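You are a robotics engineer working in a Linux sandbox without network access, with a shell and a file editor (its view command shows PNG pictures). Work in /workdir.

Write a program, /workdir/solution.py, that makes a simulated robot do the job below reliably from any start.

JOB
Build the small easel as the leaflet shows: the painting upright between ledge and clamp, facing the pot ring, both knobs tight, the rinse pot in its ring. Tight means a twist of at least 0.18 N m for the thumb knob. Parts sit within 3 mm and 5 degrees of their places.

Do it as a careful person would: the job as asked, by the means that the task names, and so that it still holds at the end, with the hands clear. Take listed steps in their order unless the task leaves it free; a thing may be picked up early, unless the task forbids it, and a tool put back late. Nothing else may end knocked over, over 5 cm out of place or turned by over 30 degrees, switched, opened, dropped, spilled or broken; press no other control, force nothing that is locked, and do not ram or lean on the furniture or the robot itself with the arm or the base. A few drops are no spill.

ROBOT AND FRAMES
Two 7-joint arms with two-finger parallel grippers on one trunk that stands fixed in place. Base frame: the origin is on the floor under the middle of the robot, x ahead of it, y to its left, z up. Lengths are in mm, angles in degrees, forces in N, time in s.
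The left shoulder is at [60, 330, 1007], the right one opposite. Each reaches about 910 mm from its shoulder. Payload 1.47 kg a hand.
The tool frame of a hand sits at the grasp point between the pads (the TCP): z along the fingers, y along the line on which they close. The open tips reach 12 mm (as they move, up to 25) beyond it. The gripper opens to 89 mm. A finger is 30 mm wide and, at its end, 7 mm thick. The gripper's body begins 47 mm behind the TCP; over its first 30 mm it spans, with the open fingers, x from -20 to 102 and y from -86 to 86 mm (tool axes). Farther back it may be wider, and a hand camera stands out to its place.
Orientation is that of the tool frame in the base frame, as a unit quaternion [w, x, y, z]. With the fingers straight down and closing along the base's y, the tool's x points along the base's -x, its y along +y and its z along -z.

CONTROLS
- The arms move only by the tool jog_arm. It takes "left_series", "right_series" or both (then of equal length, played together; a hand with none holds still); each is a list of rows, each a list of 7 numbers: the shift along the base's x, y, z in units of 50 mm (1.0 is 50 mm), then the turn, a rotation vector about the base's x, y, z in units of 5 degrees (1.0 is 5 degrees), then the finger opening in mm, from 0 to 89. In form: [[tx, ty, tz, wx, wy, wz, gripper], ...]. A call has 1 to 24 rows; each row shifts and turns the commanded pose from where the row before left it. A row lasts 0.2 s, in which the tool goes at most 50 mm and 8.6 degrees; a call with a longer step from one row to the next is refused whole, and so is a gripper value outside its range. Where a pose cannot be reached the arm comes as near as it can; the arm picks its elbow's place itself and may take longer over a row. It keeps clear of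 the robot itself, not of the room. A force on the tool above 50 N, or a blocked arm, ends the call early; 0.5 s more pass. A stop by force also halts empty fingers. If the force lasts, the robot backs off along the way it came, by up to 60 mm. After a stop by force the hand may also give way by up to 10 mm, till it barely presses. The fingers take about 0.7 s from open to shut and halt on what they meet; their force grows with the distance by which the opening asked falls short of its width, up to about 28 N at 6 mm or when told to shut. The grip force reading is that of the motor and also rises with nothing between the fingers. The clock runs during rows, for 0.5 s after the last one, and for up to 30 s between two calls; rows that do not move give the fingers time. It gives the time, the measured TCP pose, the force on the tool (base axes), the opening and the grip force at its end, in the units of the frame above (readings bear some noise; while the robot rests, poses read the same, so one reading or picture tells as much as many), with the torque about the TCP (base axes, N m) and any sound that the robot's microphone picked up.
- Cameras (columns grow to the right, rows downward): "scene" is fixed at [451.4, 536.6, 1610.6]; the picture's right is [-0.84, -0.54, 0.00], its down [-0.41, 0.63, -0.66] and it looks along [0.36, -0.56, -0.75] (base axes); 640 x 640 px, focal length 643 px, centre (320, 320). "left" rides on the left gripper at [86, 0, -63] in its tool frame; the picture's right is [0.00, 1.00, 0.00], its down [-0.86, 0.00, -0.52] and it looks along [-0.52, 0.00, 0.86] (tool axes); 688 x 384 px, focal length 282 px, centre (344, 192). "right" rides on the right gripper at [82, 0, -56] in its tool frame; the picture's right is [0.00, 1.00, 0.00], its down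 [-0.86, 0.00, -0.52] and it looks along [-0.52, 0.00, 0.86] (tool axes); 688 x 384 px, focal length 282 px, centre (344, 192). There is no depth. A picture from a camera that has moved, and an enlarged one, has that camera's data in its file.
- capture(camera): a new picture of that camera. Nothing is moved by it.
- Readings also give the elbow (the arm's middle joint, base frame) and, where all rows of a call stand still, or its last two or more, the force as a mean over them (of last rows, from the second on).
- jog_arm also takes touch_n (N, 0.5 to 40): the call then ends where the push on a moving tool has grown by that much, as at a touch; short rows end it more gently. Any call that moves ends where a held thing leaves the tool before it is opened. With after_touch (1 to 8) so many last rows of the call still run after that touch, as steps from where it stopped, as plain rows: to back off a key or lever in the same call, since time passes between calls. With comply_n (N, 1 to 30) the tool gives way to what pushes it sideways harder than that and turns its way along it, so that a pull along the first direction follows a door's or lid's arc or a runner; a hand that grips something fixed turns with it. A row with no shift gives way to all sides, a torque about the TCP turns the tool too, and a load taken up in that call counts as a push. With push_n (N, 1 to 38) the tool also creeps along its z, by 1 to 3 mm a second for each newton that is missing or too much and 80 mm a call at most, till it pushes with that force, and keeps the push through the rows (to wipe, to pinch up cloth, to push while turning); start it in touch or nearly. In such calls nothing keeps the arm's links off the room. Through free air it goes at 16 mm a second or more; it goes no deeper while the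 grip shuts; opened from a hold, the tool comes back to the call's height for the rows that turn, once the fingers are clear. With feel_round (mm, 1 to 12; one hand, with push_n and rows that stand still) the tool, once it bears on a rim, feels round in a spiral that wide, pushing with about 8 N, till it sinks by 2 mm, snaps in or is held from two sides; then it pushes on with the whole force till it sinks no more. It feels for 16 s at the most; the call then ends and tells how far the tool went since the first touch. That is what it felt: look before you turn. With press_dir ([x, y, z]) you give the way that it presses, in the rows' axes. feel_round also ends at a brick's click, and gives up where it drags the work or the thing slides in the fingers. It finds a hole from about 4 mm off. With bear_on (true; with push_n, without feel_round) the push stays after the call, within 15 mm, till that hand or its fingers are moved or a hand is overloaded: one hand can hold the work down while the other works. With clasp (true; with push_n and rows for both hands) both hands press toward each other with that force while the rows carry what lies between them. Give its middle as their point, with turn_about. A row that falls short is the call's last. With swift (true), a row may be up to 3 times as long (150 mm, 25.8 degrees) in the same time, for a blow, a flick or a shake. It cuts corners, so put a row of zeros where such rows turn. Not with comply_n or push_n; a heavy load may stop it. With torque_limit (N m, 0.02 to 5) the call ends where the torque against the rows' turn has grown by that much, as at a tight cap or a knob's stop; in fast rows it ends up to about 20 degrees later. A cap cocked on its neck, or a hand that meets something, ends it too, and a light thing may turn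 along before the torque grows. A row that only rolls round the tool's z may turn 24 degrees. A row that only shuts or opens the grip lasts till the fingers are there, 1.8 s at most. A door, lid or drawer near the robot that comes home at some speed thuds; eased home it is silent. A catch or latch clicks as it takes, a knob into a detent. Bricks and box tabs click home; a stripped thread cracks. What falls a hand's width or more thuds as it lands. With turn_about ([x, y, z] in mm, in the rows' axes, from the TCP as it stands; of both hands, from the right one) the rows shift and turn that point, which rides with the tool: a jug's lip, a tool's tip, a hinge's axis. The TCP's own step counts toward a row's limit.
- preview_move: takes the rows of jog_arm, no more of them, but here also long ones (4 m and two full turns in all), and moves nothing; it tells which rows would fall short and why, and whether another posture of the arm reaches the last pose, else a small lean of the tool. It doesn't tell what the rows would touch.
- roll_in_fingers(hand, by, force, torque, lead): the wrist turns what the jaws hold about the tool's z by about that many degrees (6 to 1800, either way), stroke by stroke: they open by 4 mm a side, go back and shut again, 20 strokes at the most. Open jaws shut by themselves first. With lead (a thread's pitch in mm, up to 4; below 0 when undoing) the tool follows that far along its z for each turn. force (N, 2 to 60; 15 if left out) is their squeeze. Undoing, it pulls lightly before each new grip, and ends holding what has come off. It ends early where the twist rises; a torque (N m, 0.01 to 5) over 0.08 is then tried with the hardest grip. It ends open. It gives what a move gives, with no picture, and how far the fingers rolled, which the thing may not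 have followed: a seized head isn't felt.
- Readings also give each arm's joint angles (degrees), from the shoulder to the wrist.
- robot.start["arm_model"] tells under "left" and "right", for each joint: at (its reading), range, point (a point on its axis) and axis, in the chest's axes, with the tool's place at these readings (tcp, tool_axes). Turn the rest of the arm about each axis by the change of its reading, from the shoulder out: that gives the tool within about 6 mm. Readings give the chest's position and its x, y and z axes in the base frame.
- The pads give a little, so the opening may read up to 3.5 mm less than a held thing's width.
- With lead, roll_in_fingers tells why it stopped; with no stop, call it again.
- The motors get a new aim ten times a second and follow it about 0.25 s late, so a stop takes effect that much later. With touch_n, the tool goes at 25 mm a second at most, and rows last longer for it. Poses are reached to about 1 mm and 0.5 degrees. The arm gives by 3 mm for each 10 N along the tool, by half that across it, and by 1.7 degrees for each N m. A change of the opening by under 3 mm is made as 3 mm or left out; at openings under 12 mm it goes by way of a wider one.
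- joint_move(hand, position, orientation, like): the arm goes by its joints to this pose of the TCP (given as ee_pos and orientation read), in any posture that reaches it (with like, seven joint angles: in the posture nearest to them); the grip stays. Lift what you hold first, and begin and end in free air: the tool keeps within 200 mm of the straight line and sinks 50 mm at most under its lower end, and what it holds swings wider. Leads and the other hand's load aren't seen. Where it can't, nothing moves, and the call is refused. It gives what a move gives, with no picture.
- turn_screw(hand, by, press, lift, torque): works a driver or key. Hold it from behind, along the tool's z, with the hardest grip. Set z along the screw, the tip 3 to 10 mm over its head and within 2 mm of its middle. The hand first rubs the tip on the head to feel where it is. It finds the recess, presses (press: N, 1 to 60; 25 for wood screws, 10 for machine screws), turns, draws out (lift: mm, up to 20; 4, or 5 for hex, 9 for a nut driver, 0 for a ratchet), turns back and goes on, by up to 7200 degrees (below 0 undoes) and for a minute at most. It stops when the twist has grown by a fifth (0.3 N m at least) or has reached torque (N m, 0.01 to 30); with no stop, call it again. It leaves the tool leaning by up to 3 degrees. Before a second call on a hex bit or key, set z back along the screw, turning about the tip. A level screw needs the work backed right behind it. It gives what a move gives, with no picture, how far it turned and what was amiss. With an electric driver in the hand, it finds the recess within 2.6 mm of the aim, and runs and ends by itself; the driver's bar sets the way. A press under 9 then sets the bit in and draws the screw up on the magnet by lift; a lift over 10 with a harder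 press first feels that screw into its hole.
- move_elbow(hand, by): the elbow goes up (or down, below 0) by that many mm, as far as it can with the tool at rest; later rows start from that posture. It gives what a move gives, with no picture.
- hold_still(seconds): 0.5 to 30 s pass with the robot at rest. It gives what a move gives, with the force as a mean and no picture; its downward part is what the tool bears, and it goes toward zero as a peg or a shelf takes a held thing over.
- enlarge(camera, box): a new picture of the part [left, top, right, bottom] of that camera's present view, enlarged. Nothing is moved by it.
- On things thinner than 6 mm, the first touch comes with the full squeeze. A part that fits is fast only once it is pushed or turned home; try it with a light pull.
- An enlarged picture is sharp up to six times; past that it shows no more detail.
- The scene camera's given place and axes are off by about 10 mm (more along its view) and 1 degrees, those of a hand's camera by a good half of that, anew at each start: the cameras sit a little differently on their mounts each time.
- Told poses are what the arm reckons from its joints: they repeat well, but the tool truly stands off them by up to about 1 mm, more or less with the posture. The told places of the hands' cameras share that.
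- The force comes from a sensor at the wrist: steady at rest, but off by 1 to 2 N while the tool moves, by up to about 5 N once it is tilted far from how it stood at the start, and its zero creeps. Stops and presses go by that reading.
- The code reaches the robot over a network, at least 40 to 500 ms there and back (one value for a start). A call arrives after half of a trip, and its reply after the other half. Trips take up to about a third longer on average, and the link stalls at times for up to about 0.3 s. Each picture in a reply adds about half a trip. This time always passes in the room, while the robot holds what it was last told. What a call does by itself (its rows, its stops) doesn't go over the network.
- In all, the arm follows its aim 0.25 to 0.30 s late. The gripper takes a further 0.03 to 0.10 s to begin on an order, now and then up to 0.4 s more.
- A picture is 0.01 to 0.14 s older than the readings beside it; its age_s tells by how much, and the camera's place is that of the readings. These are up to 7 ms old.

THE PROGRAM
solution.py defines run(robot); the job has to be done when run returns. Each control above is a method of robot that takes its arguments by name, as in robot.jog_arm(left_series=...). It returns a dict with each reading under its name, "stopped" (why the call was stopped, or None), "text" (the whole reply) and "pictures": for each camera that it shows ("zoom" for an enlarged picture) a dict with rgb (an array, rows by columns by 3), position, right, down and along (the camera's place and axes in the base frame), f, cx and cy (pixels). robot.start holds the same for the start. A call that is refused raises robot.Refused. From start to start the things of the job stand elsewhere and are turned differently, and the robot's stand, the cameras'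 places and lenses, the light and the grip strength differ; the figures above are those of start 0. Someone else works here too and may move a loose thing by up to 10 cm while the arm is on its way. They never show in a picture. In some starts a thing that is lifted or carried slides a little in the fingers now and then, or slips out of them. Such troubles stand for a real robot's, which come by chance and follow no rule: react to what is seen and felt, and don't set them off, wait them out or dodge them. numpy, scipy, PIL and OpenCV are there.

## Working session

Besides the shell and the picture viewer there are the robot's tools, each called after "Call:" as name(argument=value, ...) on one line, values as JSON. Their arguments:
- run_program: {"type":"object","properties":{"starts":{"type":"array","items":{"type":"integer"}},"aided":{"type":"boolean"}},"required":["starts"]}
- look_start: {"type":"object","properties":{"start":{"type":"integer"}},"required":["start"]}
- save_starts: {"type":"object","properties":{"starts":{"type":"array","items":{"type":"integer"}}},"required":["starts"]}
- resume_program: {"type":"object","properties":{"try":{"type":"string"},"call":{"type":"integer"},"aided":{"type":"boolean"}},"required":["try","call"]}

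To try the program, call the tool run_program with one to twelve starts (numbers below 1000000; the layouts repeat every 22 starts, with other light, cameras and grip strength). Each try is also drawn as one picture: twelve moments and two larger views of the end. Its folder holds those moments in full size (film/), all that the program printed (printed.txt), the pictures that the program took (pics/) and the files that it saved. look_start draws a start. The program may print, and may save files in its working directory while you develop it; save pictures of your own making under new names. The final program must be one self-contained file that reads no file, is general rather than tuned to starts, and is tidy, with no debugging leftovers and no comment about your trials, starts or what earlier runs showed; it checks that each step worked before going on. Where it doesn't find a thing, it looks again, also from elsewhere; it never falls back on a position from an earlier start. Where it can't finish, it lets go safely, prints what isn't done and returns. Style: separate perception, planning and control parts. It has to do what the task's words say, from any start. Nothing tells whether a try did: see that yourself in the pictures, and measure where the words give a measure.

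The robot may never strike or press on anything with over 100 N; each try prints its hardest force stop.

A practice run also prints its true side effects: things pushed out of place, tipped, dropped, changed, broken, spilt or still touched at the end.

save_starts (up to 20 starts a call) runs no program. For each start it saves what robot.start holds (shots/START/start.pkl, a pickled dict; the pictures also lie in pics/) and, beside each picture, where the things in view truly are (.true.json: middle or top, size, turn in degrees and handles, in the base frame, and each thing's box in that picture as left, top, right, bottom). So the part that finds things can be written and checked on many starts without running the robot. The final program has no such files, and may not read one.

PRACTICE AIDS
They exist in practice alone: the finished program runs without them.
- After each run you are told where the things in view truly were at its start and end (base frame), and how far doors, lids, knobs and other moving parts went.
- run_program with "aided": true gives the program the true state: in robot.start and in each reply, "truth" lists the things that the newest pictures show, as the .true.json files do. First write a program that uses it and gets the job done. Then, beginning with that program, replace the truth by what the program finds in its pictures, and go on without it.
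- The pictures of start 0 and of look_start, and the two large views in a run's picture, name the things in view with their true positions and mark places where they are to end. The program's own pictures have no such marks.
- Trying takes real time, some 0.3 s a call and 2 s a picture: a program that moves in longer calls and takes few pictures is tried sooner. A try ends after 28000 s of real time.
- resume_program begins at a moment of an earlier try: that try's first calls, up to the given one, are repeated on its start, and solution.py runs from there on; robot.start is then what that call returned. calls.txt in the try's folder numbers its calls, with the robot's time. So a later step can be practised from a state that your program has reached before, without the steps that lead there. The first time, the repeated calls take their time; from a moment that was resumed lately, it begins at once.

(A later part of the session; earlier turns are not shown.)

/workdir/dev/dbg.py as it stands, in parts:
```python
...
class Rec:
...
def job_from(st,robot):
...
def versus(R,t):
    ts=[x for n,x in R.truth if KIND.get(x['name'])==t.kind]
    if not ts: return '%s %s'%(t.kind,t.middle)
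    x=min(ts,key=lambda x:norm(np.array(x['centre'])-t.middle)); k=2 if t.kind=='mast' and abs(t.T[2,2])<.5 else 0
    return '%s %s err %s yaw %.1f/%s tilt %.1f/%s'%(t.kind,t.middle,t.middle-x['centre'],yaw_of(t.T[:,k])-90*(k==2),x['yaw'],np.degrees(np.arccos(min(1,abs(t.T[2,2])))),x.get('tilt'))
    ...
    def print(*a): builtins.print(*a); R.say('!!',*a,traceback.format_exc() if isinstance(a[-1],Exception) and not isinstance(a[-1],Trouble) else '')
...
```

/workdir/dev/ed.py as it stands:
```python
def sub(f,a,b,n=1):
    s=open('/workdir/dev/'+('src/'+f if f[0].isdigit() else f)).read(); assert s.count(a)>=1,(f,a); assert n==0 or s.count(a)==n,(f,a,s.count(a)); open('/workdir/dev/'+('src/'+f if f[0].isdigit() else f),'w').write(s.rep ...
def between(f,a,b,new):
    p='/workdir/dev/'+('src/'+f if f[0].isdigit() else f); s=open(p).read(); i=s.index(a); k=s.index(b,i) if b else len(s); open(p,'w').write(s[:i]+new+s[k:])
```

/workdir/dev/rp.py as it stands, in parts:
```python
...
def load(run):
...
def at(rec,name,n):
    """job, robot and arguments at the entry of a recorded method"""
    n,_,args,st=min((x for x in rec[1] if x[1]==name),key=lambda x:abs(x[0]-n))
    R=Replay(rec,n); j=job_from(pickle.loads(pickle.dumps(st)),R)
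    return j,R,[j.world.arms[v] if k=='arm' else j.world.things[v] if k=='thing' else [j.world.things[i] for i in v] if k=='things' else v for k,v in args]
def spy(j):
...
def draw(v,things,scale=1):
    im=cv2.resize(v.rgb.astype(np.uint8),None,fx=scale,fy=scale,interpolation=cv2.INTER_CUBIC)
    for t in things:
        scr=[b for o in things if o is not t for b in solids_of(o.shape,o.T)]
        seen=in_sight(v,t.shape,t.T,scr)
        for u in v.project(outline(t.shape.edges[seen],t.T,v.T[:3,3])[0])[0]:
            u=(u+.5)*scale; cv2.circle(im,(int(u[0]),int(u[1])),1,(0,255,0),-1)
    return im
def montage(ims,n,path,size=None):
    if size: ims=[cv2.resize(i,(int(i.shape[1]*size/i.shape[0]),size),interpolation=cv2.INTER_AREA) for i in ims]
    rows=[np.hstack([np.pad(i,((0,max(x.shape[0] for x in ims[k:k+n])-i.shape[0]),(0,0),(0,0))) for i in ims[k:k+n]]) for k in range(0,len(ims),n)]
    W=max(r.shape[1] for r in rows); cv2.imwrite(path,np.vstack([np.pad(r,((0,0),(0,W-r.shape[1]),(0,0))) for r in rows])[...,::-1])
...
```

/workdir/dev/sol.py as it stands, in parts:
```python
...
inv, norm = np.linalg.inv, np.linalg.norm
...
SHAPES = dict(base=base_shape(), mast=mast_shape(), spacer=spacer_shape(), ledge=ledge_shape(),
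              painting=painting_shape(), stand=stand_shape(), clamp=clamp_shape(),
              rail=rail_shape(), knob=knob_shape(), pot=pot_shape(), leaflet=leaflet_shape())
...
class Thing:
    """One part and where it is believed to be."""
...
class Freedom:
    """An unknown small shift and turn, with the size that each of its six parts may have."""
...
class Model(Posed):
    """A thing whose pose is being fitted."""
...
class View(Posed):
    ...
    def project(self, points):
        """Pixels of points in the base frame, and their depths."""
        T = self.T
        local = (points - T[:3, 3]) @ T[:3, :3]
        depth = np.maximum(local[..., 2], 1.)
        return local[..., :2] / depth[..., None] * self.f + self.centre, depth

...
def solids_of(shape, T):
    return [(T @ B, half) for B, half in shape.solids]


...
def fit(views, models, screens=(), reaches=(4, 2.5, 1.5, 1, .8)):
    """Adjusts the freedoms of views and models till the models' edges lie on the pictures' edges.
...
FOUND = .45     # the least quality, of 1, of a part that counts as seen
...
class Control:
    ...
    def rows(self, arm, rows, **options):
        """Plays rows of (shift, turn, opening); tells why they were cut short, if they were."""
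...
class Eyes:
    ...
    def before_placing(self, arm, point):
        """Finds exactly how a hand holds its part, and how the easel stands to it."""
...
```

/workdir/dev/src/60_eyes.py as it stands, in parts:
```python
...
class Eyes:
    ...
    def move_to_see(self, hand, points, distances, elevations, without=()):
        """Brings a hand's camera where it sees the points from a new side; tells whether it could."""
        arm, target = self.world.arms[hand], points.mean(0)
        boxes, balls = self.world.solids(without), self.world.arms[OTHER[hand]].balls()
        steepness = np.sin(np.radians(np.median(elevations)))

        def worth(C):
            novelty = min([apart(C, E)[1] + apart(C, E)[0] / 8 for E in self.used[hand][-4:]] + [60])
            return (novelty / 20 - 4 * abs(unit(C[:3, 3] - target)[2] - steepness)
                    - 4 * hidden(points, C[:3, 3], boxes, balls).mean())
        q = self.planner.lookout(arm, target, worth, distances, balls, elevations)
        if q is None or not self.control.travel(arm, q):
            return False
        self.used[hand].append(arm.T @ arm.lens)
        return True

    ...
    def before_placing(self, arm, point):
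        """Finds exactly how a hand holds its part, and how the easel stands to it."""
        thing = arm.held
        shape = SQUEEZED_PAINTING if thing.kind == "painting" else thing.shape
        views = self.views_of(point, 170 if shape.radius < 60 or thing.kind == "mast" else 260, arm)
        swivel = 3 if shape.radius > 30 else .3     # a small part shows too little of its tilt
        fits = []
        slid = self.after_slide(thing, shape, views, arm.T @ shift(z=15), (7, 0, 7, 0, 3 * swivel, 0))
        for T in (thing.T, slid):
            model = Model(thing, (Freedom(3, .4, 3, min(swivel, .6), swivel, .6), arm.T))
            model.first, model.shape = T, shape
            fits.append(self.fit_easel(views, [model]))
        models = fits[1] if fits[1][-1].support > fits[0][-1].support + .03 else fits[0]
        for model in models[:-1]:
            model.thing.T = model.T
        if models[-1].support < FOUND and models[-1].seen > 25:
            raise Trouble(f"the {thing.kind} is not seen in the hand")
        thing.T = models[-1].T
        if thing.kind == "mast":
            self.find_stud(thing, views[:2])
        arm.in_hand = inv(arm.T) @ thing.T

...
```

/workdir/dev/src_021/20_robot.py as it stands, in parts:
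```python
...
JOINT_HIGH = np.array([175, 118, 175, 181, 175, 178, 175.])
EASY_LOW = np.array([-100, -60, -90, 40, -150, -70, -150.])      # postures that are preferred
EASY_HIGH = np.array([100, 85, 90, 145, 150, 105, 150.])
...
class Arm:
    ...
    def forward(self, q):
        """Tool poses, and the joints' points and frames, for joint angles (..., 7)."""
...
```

View /workdir/runs/022_start42/film.png

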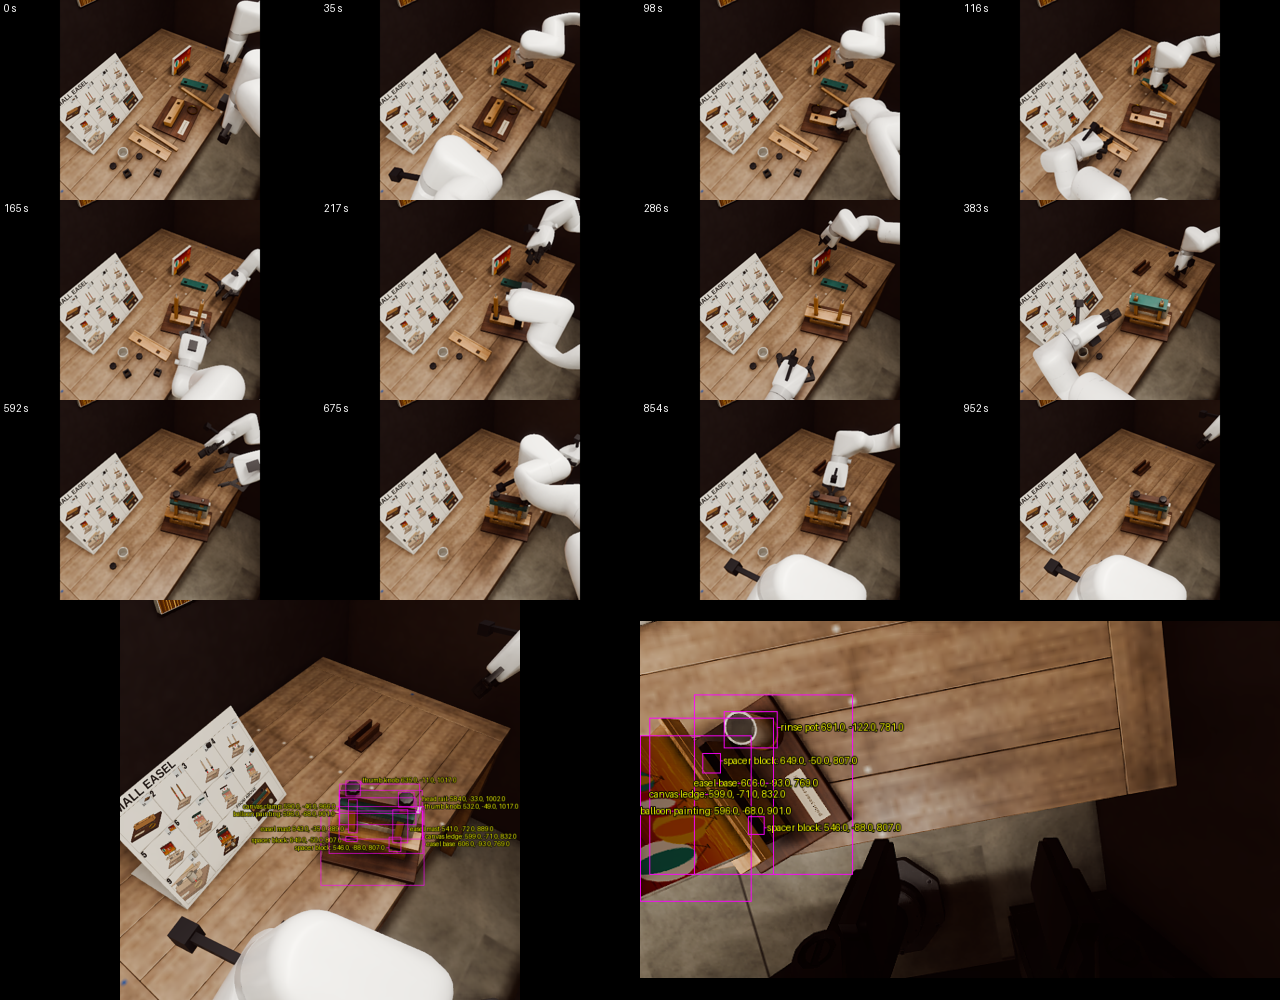

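```bash
cd /workdir/dev; cat rp.py; sed -n '/mount knob 0 call 291/,/mount knob 0 call 305/p' ../runs/022_start37/log.txt | cut -c1-200; grep -n -B22 -A8 "no free way" ../runs/022_start26/log.txt | cut -c1-190
```

```text
# replay of recorded tries
import sys,glob,pickle,numpy as np,cv2,time
sys.path.insert(0,'/workdir/dev')
exec(open('/workdir/dev/sol.py').read()+open('/workdir/dev/dbg.py').read())
def load(run):
    d=glob.glob(f'/workdir/runs/{run}')[0]; f=open(d+'/rec.pkl','rb'); calls={}; states=[]
    while True:
        try: x=pickle.load(f)
        except Exception: break
        if x[0]=='call': calls[x[1]]=x[2:]
        else: states.append(x[1:])
    files=sorted(glob.glob(d+'/pics/*.png')); later=[p for p in files if not p.split('/')[-1].startswith('000')]
    need=[(n,c) for n in sorted(calls) if n>min(calls) for c in calls[n][2]['pictures']]
    later=later[-len(need):] if len(later)>len(need) and min(calls)>0 else later
    paths=dict(zip(need,later)); paths.update({(0,c):f'{d}/pics/000_{c}.png' for c in('scene','left','right')})
    return calls,states,paths
class Replay:
    class Refused(Exception): pass
    def __init__(s,rec,n): s.calls,_,s.paths=rec; s.n=n; s.truth=[]; s.start=s.reply(n) if n==0 else s.calls[n][2]
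    def reply(s,n):
        r=dict(s.calls[n][2]); r['pictures']={c:{**p,'rgb':cv2.imread(s.paths[n,c])[...,::-1]} for c,p in r['pictures'].items()}
        if r['pictures'] and r.get('truth'): s.truth=[(n,t) for t in flat_truth(r['truth'])]+[(k,t) for k,t in s.truth if k>n-3]
        return r
    def __getattr__(s,name):
        def call(**k):
            s.n+=1; assert s.calls[s.n][0]==name,(s.n,s.calls[s.n][0],name); return s.reply(s.n)
        return call
def at(rec,name,n):
    """job, robot and arguments at the entry of a recorded method"""
    n,_,args,st=min((x for x in rec[1] if x[1]==name),key=lambda x:abs(x[0]-n))
    R=Replay(rec,n); j=job_from(pickle.loads(pickle.dumps(st)),R)
    return j,R,[j.world.arms[v] if k=='arm' else j.world.things[v] if k=='thing' else [j.world.things[i] for i in v] if k=='things' else v for k,v in args]
def spy(j):
    views=[]; w,c=j.eyes.whole,j.eyes.close_up
    def keep(f):
        def g(*a):
            v=f(*a)
            if v not in views: views.append(v)
            return v
        return g
    j.eyes.whole,j.eyes.close_up=keep(w),keep(c); return views
def draw(v,things,scale=1):
    im=cv2.resize(v.rgb.astype(np.uint8),None,fx=scale,fy=scale,interpolation=cv2.INTER_CUBIC)
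    for t in things:
        scr=[b for o in things if o is not t for b in solids_of(o.shape,o.T)]
        seen=in_sight(v,t.shape,t.T,scr)
        for u in v.project(outline(t.shape.edges[seen],t.T,v.T[:3,3])[0])[0]:
            u=(u+.5)*scale; cv2.circle(im,(int(u[0]),int(u[1])),1,(0,255,0),-1)
    return im
def montage(ims,n,path,size=None):
    if size: ims=[cv2.resize(i,(int(i.shape[1]*size/i.shape[0]),size),interpolation=cv2.INTER_AREA) for i in ims]
    rows=[np.hstack([np.pad(i,((0,max(x.shape[0] for x in ims[k:k+n])-i.shape[0]),(0,0),(0,0))) for i in ims[k:k+n]]) for k in range(0,len(ims),n)]
    W=max(r.shape[1] for r in rows); cv2.imwrite(path,np.vstack([np.pad(r,((0,0),(0,W-r.shape[1]),(0,0))) for r in rows])[...,::-1])
def pics(rec,ns,path='/tmp/a.png',n=3,size=384): montage([cv2.imread(p)[...,::-1] for (k,c),p in rec[2].items() if k in ns],n,path,size)
def save_state(rec,name,n,path='/workdir/dev/st.pkl'):
    n,_,args,st=min((x for x in rec[1] if x[1]==name),key=lambda x:abs(x[0]-n)); pickle.dump((n,st),open(path,'wb')); return n
== mount knob 0 call 291 t=461
# next_move left [678.9 315.1 749. ] cost 2.1 table False hook None toolz [-0.0, 0.0, -1.0] -> [0.07, -0.18, -0.98] cpu 1.4
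  292 joint r [ -16.   42.    9.   68.   68.  102. -113.] dq1 t=466 p [660.7, -188.6, 1077.8] F [0.0, -0.7, 0.1] g 0.0  
  293 joint l [ 2. 37. -1. 88.  1. 54. 85.] dq1 t=468 p [679.5, 315.7, 823.0] F [0.0, -0.2, -0.3] g 66.4  
  294 jog_a l (1, [0.0, 0.0, 0.0, 0.0, 0.0, 0.0, 51.0])   t=469 p [679.5, 314.9, 823.8] F [0.0, -0.2, 0.1] g 51.3  
  295 capture left
  296 capture scene
# before_pick knob [678.6 314.7 748.9] err [-1.4  0.7 -0.1] yaw -5.8/-71.0 tilt 0.0/0 cpu 0.7
  297 jog_a l (4, [-0.9, -0.2, -55.1, 0.2, -0.0, -0.1, 51.0]) touch_n=8   t=473 p [678.0, 315.3, 769.1] F [0.1, -0.3, -0.1] g 51.3  
  298 capture left
# between_fingers True kno:0.71/53 cpu 0.0
  299 jog_a l (1, [0.0, 0.0, 0.0, 0.0, 0.0, 0.0, 0.0])   t=475 p [678.0, 315.4, 768.3] F [-0.1, -0.4, -0.2] g 27.3  
  300 jog_a l (6, [0.6, -0.7, 55.4, -0.2, -0.1, -0.1, 0.0])   t=477 p [678.9, 314.3, 824.3] F [0.1, -0.2, -0.8] g 27.3  
  301 joint l [28. 26. -0. 63.  7. 82. 52.] dq1 t=479 p [603.4, 10.3, 1096.1] F [0.1, 0.0, -0.6] g 27.3  
  302 joint l [28. 33. -0. 57.  7. 81. 52.] dq1 t=480 p [628.5, -3.8, 1067.6] F [0.1, -0.1, -0.8] g 27.3  
  303 capture left
  304 enlarge right
  305 enlarge scene
!! Trouble: the knob is not seen in the hand 
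== recover knob 0 call 305 t=480
== find_missing None call 305 t=480
# find_missing [] cpu 0.0
== mount knob 0 call 305 t=480
267-  192 enlarge scene
268-# after_placing True painting [594.6 -80.1 901.8] err [-0.4  0.9  0.8] yaw 19.9/19.0 tilt 11.5/79 | bas:0.90/421 led:0.92/298 pai:0.88/231 mas:0.85/145 mas:0.79/175 spa:0.88/39 spa:0.86/
269-  193 joint l [ -25.   29.   21.  108.   64.   88. -135.] dq0 t=315 p [546.9, 155.9, 956.0] F [-1.6, 2.4, -0.6] g 66.5  
270-  194 joint l [-21. -32.  57. 135.  43.  86. -60.] dq3 t=317 p [237.0, 41.4, 942.9] F [-0.3, 0.8, 0.2] g 66.5  
271-  REFUSED joint_move [-22.9 -61.4  84.6 126.5 -13.9  31.6  45. ] [ 334.9 -133.3 1042.1] it found no way there; nothing moved
272-  195 joint l [-20. -46.  70. 131.  14.  58.  -7.] dq2 t=319 p [346.4, 19.1, 991.1] F [-0.4, 0.0, 0.2] g 66.5  
273-  REFUSED joint_move [-22.9 -61.4  84.6 126.5 -13.9  31.6  45. ] [ 334.9 -133.3 1042.1] it found no way there; nothing moved
274-  196 joint l [-22. -54.  77. 129.   1.  45.  18.] dq1 t=320 p [360.5, -44.8, 1031.4] F [-0.8, -0.1, 0.3] g 66.5  
275-  REFUSED joint_move [-22.9 -61.4  84.6 126.5 -13.9  31.6  45. ] [ 334.9 -133.3 1042.1] it found no way there; nothing moved
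276-  197 joint r [  1.  12.   8.  82.  27.  70. -32.] dq2 t=323 p [640.5, -146.7, 1141.1] F [0.5, 2.5, 1.7] g 30.4  
277-  198 joint r [-27.  49.  18.  63.  52. 102. -75.] dq2 t=324 p [658.4, -278.0, 1008.2] F [0.2, 3.8, 2.9] g 30.4  
278-  199 enlarge right
279-  200 enlarge scene
280-# inspect [] | bas:0.91/281 led:0.85/208 pai:0.80/209 mas:0.82/133 mas:0.75/81 spa:0.53/24 spa:0.29/15 | pai[-1.5  0.8 -0.  -0.3  0.1  0.6]
281-#    painting [595.2 -80.5 900.7] err [ 0.2  0.5 -0.3] yaw 20.3/19.0 tilt 11.4/79 cpu 1.5
282-== mount clamp 0 call 200 t=324
283-# next_move right [ 741.3 -353.   749.5] cost 1.3 table False hook None toolz [-0.0, 0.0, -1.0] -> [0.06, -0.18, -0.98] cpu 0.3
284-  REFUSED joint_move [-17.2 -61.8  81.2 132.5 -40.8  33.3  62.5] [ 335.4  -98.2 1073.5] it found no way there; nothing moved
285-  201 joint l [-20. -58.  79. 131. -21.  39.  41.] dq0 t=327 p [355.5, -65.8, 1059.7] F [-1.4, 0.7, 0.6] g 66.5  
286-  REFUSED joint_move [-17.2 -61.8  81.2 132.5 -40.8  33.3  62.5] [ 335.4  -98.2 1073.5] it found no way there; nothing moved
287-  202 joint r [-10. -20.   0. 125.   0.  50.   0.] dq0 t=329 p [526.1, -412.2, 1094.7] F [0.6, 0.2, 0.0] g 30.4  
288-  REFUSED joint_move [-17.2 -61.8  81.2 132.5 -40.8  33.3  62.5] [ 335.4  -98.2 1073.5] it found no way there; nothing moved
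289:!! Trouble: no free way for the left arm 
290-== recover clamp 0 call 202 t=329
291-== find_missing None call 202 t=329
292-# find_missing [] cpu 0.0
293-== mount clamp 0 call 202 t=329
294-# next_move right [ 741.3 -353.   749.5] cost 1.3 table False hook None toolz [-0.0, 0.0, -1.0] -> [0.06, -0.18, -0.98] cpu 0.2
295-  REFUSED joint_move [ -3.4 -48.8  83.7 130.4 -49.   53.8  68.2] [ 255.5  -99.7 1077.8] it found no way there; nothing moved
296-  203 joint l [-21. -56.  68. 143. -49.  63.  51.] dq1 t=332 p [400.2, 188.0, 1131.8] F [-2.2, 1.2, 1.6] g 66.5  
297-  204 joint l [-16. -49.  83. 131. -56.  43.  73.] dq1 t=333 p [335.0, -98.1, 1073.6] F [-1.5, 1.0, 0.4] g 66.5  
```

```bash
cd /workdir/dev; export OMP_NUM_THREADS=1 OPENBLAS_NUM_THREADS=1
cat > t25.py <<'EOF'
from rp import *
rec=load(sys.argv[1]); ims=[]
for n in map(int,sys.argv[2:]):
    j,R,a=at(rec,'before_placing',n); V=spy(j); last=[]
    fe=j.eyes.fit_easel
    def fit_easel(views,extra=()):
        m=fe(views,extra); print(' fit',['%s %.2f/%d'%(x.thing.kind[:3],x.support,x.seen) for x in m[-1:]], versus(R,Thing(m[-1].thing.kind,m[-1].T))); last[:]=m; return m
    j.eyes.fit_easel=fit_easel
    try: j.eyes.before_placing(*a)
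    except Trouble as e: print(e)
    ths=[Thing(m.thing.kind,m.T) for m in last]
    for v in V:
        m=Model(ths[-1],(Freedom(*[0]*6),ths[-1].T)); v.first,v.links=v.T,[]
        fit([v],[m],[b for t in ths[:-1] for b in solids_of(t.shape,t.T)],(.8,)); print(v.camera,m.support,m.seen)
        u=v.project(ths[-1].middle)[0]; s=v.f/v.project(ths[-1].middle)[1]*45
        k=190/s; im=draw(v,ths,k); raw=cv2.resize(v.rgb.astype(np.uint8),None,fx=k,fy=k,interpolation=cv2.INTER_CUBIC)
        for i in(raw,im): ims.append(cv2.getRectSubPix(i,(300,300),tuple(map(float,(u+.5)*k))))
montage(ims,6,'/tmp/a.png')
EOF
python3 t25.py 022_start37 302 323 344
```

```text
 fit ['kno 0.45/67'] knob [ 627.2   -8.8 1047. ] err [-0.8 -0.8 -1. ] yaw -64.6/-133.0 tilt 11.1/11
 fit ['kno 0.35/73'] knob [ 625.8   -9.8 1045.1] err [-2.2 -1.8 -2.9] yaw -64.6/-133.0 tilt 11.4/11
the knob is not seen in the hand
left 0.4035109 37
right 0.28797105 24
scene 0.36701736 12
 fit ['kno 0.39/66'] knob [ 624.9  -10.4 1046.5] err [-1.1 -1.4 -1.5] yaw -65.0/-131.0 tilt 10.9/10
 fit ['kno 0.30/69'] knob [ 624.3  -11.  1045.4] err [-1.7 -2.  -2.6] yaw -65.0/-131.0 tilt 11.2/10
the knob is not seen in the hand
left 0.31727016 39
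right 0.33431828 18
scene 0.39574772 13
 fit ['kno 0.48/65'] knob [ 626.4   -8.  1047.4] err [-0.6 -0.   0.4] yaw 25.1/-43.0 tilt 10.7/11
 fit ['kno 0.46/65'] knob [ 626.5   -7.9 1047.5] err [-0.5  0.1 -0.5] yaw 25.2/-43.0 tilt 10.7/11
left 0.4184556 38
right 0.73377836 11
scene 0.37634745 16
```

View /tmp/a.png

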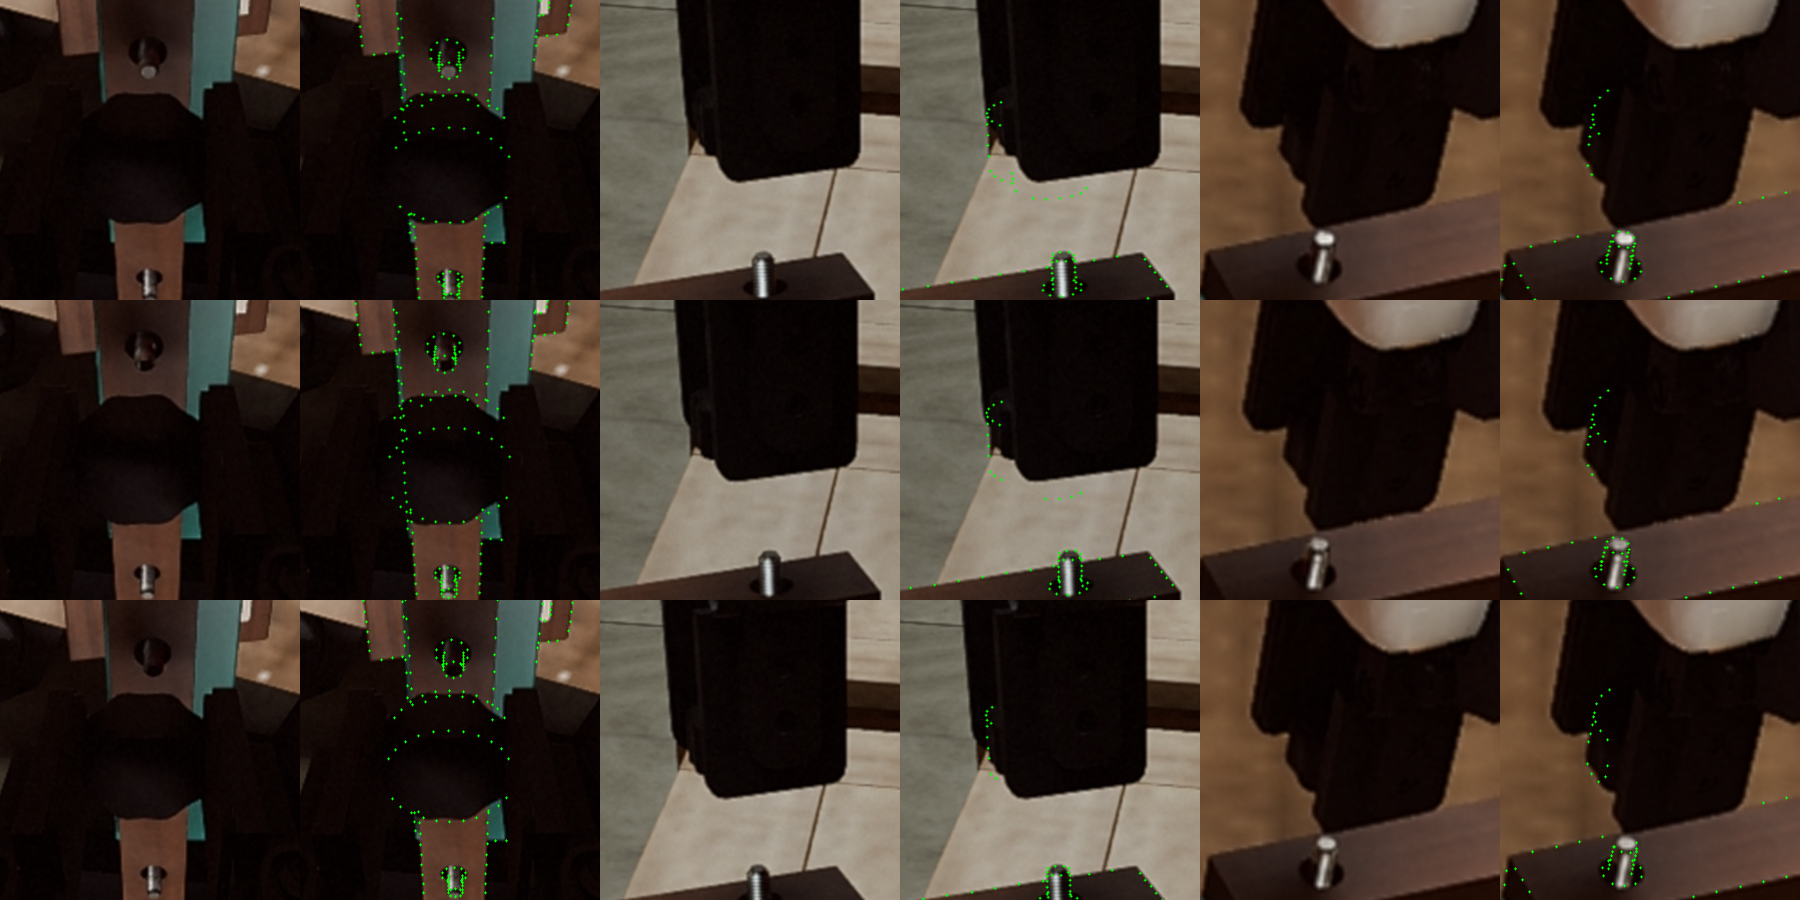

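```bash
cd /workdir/dev; export OMP_NUM_THREADS=1 OPENBLAS_NUM_THREADS=1
cp -r src src_022
cat > /tmp/e.py <<'EOF'
from ed import *
sub('60_eyes.py','''        swivel = 3 if shape.radius > 30 else .3     # a small part shows too little of its tilt
''','''        small = shape.radius < 30       # such a part shows little of itself between the fingers
        swivel = .3 if small else 3
''')
sub('60_eyes.py','if models[-1].support < FOUND and','if models[-1].support < (.25 if small else FOUND) and')
sub('60_eyes.py','distances, balls, elevations)','distances, balls + [0, 0, 0, 20], elevations)')
sub('20_robot.py','[-100, -60, -90,','[-100, -42, -90,')
EOF
PYTHONPATH=. python3 /tmp/e.py
cat > t26.py <<'EOF'
# share of the carrying that is done beyond / near the table edge
from rp import *
for run in sys.argv[1:]:
    calls,states,_=load(run); out={}
    j=job_from(states[-1][3],None); W=j.world; prev=None; kind={}
    sts=[(n,name,a,st) for n,name,a,st in states if name=='between_fingers']
    for n,name,a,st in sts:
        h=a[0][1]; k,T,_=st['things'][a[1][1]]; arm=W.arms[h]; q=np.array(calls[n][2].get(h+'_joint angles',st['arms'][h]['q'])); G=inv(st['arms'][h]['T'])@T; t=calls[n][2]['time']; rows=[]
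        m=n+2
        while m in calls and not (m>n+3 and calls[m][0] in('jog_arm','capture')and rows):
            nm,kw,r=calls[m]
            if h+'_joint angles' in r:
                q1=np.array(r[h+'_joint angles'])
                if nm=='joint_move' and kw['hand']==h:
                    P=(arm.forward(q+(q1-q)*np.linspace(0,1,20)[:,None])[0]@G@np.r_[SHAPES[k].middle,1])[:,:3]; rows.append((r['time']-t,P))
                q=q1; t=r['time']
            m+=1
        if rows:
            P=np.vstack([p for _,p in rows]); T_=sum(d for d,_ in rows)
            print(run,k,h[0],'legs',len(rows),'%.1fs'%T_,'minx %.0f maxz %.0f'%(P[:,0].min(),P[:,2].max()),'off %.1fs near %.1fs'%(sum(d*(p[:,0]<W.table_edge+10).mean() for d,p in rows),sum(d*(p[:,0]<W.table_edge+70).mean() for d,p in rows)))
EOF
./build.sh dbg.py; python3 t26.py 022_start42 022_start43 022_start26 022_start37
```

```text
2565 ../solution.py
022_start42 base l legs 4 11.0s minx 605 maxz 971 off 0.0s near 0.0s
022_start42 mast r legs 3 5.6s minx 633 maxz 990 off 0.0s near 0.0s
022_start42 mast l legs 3 9.5s minx 464 maxz 950 off 2.8s near 5.0s
022_start42 spacer l legs 2 2.7s minx 566 maxz 1077 off 0.0s near 0.0s
022_start42 spacer l legs 2 4.3s minx 531 maxz 1050 off 0.0s near 0.3s
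022_start42 ledge l legs 2 4.4s minx 586 maxz 1086 off 0.0s near 0.0s
022_start42 painting r legs 2 4.2s minx 610 maxz 946 off 0.0s near 0.0s
022_start42 clamp r legs 2 2.8s minx 587 maxz 1110 off 0.0s near 0.0s
022_start42 rail r legs 2 2.9s minx 558 maxz 1072 off 0.0s near 0.0s
022_start42 knob l legs 2 2.6s minx 604 maxz 1059 off 0.0s near 0.0s
022_start42 knob l legs 2 3.7s minx 532 maxz 1079 off 0.0s near 0.2s
022_start42 pot l legs 1 1.7s minx 531 maxz 823 off 0.0s near 0.2s
022_start42 pot r legs 3 7.7s minx 531 maxz 1198 off 0.0s near 1.1s
022_start43 base l legs 6 20.3s minx 593 maxz 1165 off 0.0s near 0.0s
022_start43 mast l legs 3 5.5s minx 594 maxz 990 off 0.0s near 0.0s
022_start43 mast r legs 2 5.1s minx 533 maxz 970 off 0.0s near 0.3s
022_start43 spacer l legs 2 2.9s minx 623 maxz 1090 off 0.0s near 0.0s
022_start43 spacer r legs 2 3.7s minx 523 maxz 1091 off 0.0s near 1.4s
022_start43 ledge l legs 2 4.8s minx 580 maxz 1086 off 0.0s near 0.0s
022_start43 painting r legs 1 2.4s minx 605 maxz 935 off 0.0s near 0.0s
022_start43 clamp r legs 2 3.1s minx 583 maxz 1117 off 0.0s near 0.0s
022_start43 rail r legs 2 3.0s minx 554 maxz 1073 off 0.0s near 0.0s
022_start43 knob l legs 2 3.0s minx 595 maxz 1060 off 0.0s near 0.0s
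022_start43 knob l legs 2 4.9s minx 527 maxz 1153 off 0.0s near 0.3s
022_start43 pot l legs 1 1.8s minx 552 maxz 824 off 0.0s near 0.1s
022_start43 pot r legs 4 10.0s minx 553 maxz 1093 off 0.0s near 0.0s
022_start26 base r legs 1 2.6s minx 605 maxz 824 off 0.0s near 0.0s
022_start26 mast r legs 3 5.4s minx 639 maxz 992 off 0.0s near 0.0s
022_start26 mast l legs 4 9.0s minx 535 maxz 1129 off 0.0s near 1.8s
022_start26 spacer l legs 2 4.6s minx 542 maxz 1079 off 0.0s near 0.3s
022_start26 spacer l legs 4 8.6s minx 528 maxz 1202 off 0.0s near 0.9s
022_start26 ledge l legs 2 4.0s minx 582 maxz 1084 off 0.0s near 0.0s
022_start26 painting r legs 1 1.9s minx 608 maxz 949 off 0.0s near 0.0s
022_start26 clamp r legs 2 3.8s minx 584 maxz 1170 off 0.0s near 0.0s
022_start26 rail r legs 2 3.2s minx 581 maxz 1079 off 0.0s near 0.0s
022_start26 knob l legs 2 4.3s minx 608 maxz 1076 off 0.0s near 0.0s
022_start26 knob l legs 2 4.8s minx 532 maxz 1051 off 0.0s near 0.2s
022_start26 pot l legs 1 1.7s minx 552 maxz 821 off 0.0s near 0.1s
022_start26 pot r legs 4 8.4s minx 552 maxz 1218 off 0.0s near 0.0s
022_start37 base r legs 1 2.8s minx 605 maxz 824 off 0.0s near 0.0s
022_start37 mast l legs 2 4.8s minx 628 maxz 953 off 0.0s near 0.0s
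022_start37 mast r legs 2 5.6s minx 532 maxz 1007 off 0.0s near 0.4s
022_start37 spacer l legs 2 3.1s minx 590 maxz 1092 off 0.0s near 0.0s
022_start37 spacer r legs 2 4.0s minx 523 maxz 1050 off 0.0s near 1.2s
022_start37 ledge l legs 2 4.4s minx 579 maxz 1097 off 0.0s near 0.0s
022_start37 painting r legs 1 2.6s minx 601 maxz 967 off 0.0s near 0.0s
022_start37 clamp r legs 2 3.3s minx 579 maxz 1111 off 0.0s near 0.0s
022_start37 rail r legs 2 4.0s minx 552 maxz 1074 off 0.0s near 0.0s
022_start37 knob l legs 2 2.8s minx 605 maxz 1076 off 0.0s near 0.0s
022_start37 knob l legs 2 3.1s minx 627 maxz 1061 off 0.0s near 0.0s
022_start37 knob l legs 2 3.4s minx 591 maxz 1063 off 0.0s near 0.0s
022_start37 knob l legs 3 4.4s minx 521 maxz 1126 off 0.0s near 2.1s
022_start37 pot l legs 1 1.8s minx 550 maxz 824 off 0.0s near 0.0s
022_start37 pot r legs 4 7.6s minx 551 maxz 1089 off 0.0s near 0.0s
```

```bash
cd /workdir/runs; for s in 42 43; do sed -n '/== place_base/,/# place_base/p' 022_start$s/log.txt | grep -E "joint|REF|place_base" | cut -c1-170; done; sed -n '/== mount pot 0/,$p' 022_start43/log.txt | grep -E "joint|REF|next" | cut -c1-170 | head -24;  sed -n '/== mount mast 1/,/mount spacer/p' 022_start42/log.txt | grep -E "joint|REF|next" | cut -c1-170 | head -14
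```

```text
== place_base call 27 t=38
  28 joint l [ 18.  52.   7.  68.  39.  54. 102.] dq1 t=72 p [680.2, -50.3, 849.8] F [-0.3, 0.5, 0.1] g 14.7  
  36 joint l [  8.  38.   4.  67.  38.  73. 103.] dq0 t=85 p [687.4, 68.5, 996.9] F [0.0, 0.2, -6.4] g 39.9  
  REFUSED joint_move [ 29.3  16.3  11.1 106.1 -39.9  41.8   8. ] [576.  -15.8 959.4] it found no way there; nothing moved
  37 joint l [19. 27.  8. 87. -1. 57. 55.] dq1 t=87 p [634.7, 54.0, 946.9] F [-0.2, 0.3, -6.2] g 39.9  
  38 joint l [ 29.  16.  11. 106. -40.  42.   8.] dq1 t=89 p [576.0, -16.5, 958.7] F [0.1, 0.0, -6.2] g 39.9  
  39 joint l [ 44.  32.   1. 102. -59.  36. -65.] dq1 t=92 p [565.0, -81.0, 850.2] F [0.1, 0.0, -6.0] g 39.9  
# place_base True base [606.5 -92.5 768.1] err [ 0.5  0.5 -0.9] yaw 20.1/20.0 tilt 0.2/0 cpu 4.7
== place_base call 27 t=40
  28 joint l [ 17.  61.   9.  54.  44.  57. 100.] dq2 t=74 p [712.8, -71.5, 850.4] F [-0.3, 0.2, 0.2] g 15.3  
  36 joint l [-0. 35.  6. 75. 45. 73. 92.] dq1 t=92 p [686.3, 120.4, 992.4] F [0.0, 0.0, -5.7] g 39.9  
  REFUSED joint_move [  5.3  11.   -7.   95.1 -58.1  25.3   7.4] [ 756.9  376.3 1176.8] it found no way there; nothing moved
  37 joint l [ 3. 23. -1. 85. -6. 49. 50.] dq1 t=94 p [737.3, 319.1, 1026.4] F [-0.3, 0.9, -5.8] g 39.9  
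  38 joint l [  5.  11.  -7.  95. -58.  25.   7.] dq2 t=97 p [757.3, 376.2, 1177.0] F [-0.5, 0.6, -5.9] g 39.9  
  39 joint l [ 38.  16.  -7. 122. -94.  14. -55.] dq2 t=100 p [564.7, 19.1, 882.6] F [-0.4, 0.8, -5.9] g 39.9  
  40 joint l [ 39.  27.   8. 109. -78.  36. -55.] dq0 t=102 p [550.7, -72.1, 865.0] F [-0.4, 0.4, -6.7] g 39.9  
  41 joint l [ 46.  33.   4. 100. -68.  47. -52.] dq1 t=104 p [559.6, -81.5, 851.1] F [-0.3, 0.5, -6.0] g 39.9  
# place_base True base [606.2 -84.2 768.7] err [ 0.2  1.8 -0.3] yaw 25.5/25.0 tilt 0.1/0 cpu 9.7
# next_move left [755.3 246.1 765.2] cost 0.9 table True hook None toolz [0.13, -0.01, -0.99] -> [0.13, -0.01, -0.99] cpu 5.1
  400 joint l [ 8. 48. -2. 70.  1. 55.  2.] dq0 t=914 p [754.0, 246.0, 841.6] F [0.2, 0.0, -0.7] g 0.0  
  408 joint l [ 32.  22.  -3. 113.  -4.  39.  30.] dq2 t=924 p [550.2, 60.0, 841.4] F [0.3, -0.2, -1.3] g 45.9  
# next_move right [552.  60. 765.] cost 1.8 table False hook None toolz [-0.01, -0.26, -0.97] -> [-0.01, 0.26, -0.97] cpu 1.9
  413 joint l [-25.  47.  27.  71.  70.  71. -90.] dq1 t=936 p [767.8, 199.9, 1052.8] F [0.1, 0.7, -0.3] g 68.7  
  414 joint l [-25.  62.  27.  81.  70.  71. -90.] dq1 t=937 p [706.5, 160.8, 842.0] F [0.1, 0.7, -1.4] g 69.3  
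  415 joint r [  -7.   28.   28.   79.  -13.   77. -103.] dq0 t=940 p [637.4, -181.5, 987.8] F [-0.8, -0.2, -0.8] g 0.0  
  416 joint r [ 44.  19.  -3.  55.  -9.  77. -43.] dq2 t=942 p [556.9, 69.0, 1261.4] F [-0.9, 0.9, -0.5] g 0.0  
  417 joint r [ 44.  49.  -3.  65.  -9.  77. -43.] dq1 t=943 p [552.2, 62.8, 840.4] F [0.0, 0.1, -0.4] g 0.0  
  425 joint r [ 43.  34.  -1.  54. -10.  78. -42.] dq1 t=954 p [590.5, 99.2, 1086.8] F [-0.3, 0.3, -0.9] g 46.8  
  REFUSED joint_move [20.6 30.1 -8.2 63.9 23.5 60.1 90. ] [ 738.2  -87.2 1111.2] it found no way there; nothing moved
  426 joint r [32. 32. -4. 59.  6. 69. 24.] dq1 t=958 p [665.9, 21.7, 1090.8] F [-0.3, 0.3, -1.0] g 46.8  
  427 joint r [21. 30. -8. 64. 24. 60. 90.] dq0 t=960 p [738.1, -87.2, 1111.7] F [-0.3, 0.2, -0.9] g 46.8  
  428 joint r [21. 45. -8. 74. 24. 60. 90.] dq1 t=962 p [693.7, -106.6, 843.7] F [-0.3, 0.0, -1.0] g 46.8  
  440 joint l [-28.  36.  32.  84.  74.  74. -68.] dq1 t=973 p [706.3, 160.7, 1102.4] F [0.2, 0.5, -0.4] g 69.3  
  441 joint l [  2. -54.  69. 143. -19.  36.  85.] dq1 t=977 p [292.0, -44.1, 1038.5] F [-0.1, 0.5, -1.0] g 69.3  
  443 joint r [18. 29. -8. 64. 23. 63. 89.] dq1 t=980 p [734.0, -107.5, 1122.5] F [-0.5, 0.3, -0.1] g 60.9  
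  444 joint r [ 44.  27.   0.  50. -12.  81. 108.] dq1 t=981 p [564.6, 91.3, 1202.3] F [-0.3, -0.1, -0.4] g 60.9  
  445 joint r [ 53.  24.  18.  85. -53.  94. 117.] dq1 t=983 p [436.1, 85.8, 1034.3] F [-0.3, 0.2, -0.1] g 60.9  
  REFUSED joint_move [ 23.8 -62.9  65.  136.4  -3.8  65.4  80. ] [ 135.2  -17.9 1067. ] it found no way there; nothing moved
  448 joint r [ 12. -15.  -3. 108. -22.  64.   2.] dq1 t=994 p [551.8, -325.0, 1171.1] F [-0.4, 0.3, -0.5] g 60.9  
  449 joint r [-10. -20.   0. 125.   0.  50.   0.] dq0 t=996 p [526.3, -411.1, 1095.6] F [-0.3, 0.3, -0.4] g 60.9  
  450 joint l [-10. -20.   0. 125.   0.  50.   0.] dq0 t=998 p [526.0, 413.0, 1094.4] F [0.0, 0.0, -1.3] g 69.3  
# next_move left [686.2  74.8 748. ] cost 4.5 table False hook None toolz [0.0, 0.0, -1.0] -> [0.34, -0.92, 0.19] cpu 0.5
  74 joint r [ -24.   28.    2.  124.   74.   86. -153.] dq2 t=134 p [515.5, -268.4, 865.7] F [0.5, -0.1, 0.7] g 30.0  
  75 joint l [  13.   57.   16.   56.  -14.   69. -152.] dq1 t=136 p [706.1, 74.6, 828.0] F [0.4, -0.3, -0.3] g 61.5  
  85 joint l [   8.   39.   19.   78.  -13.   66. -151.] dq0 t=148 p [651.8, 95.4, 883.5] F [0.7, 0.0, -0.7] g 16.0  
  REFUSED joint_move [  8.7  22.3  12.4 131.4 129.3  80.   17.5] [526.2 -36.1 964.3] it found no way there; nothing moved
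  86 joint l [  8.  30.  16. 105.  58.  73. -67.] dq0 t=152 p [462.1, -48.1, 896.5] F [0.1, 0.3, -1.0] g 16.0  
  87 joint l [  9.  22.  12. 131. 129.  80.  17.] dq1 t=154 p [526.6, -35.7, 964.6] F [0.1, -0.3, -1.0] g 16.0  
```

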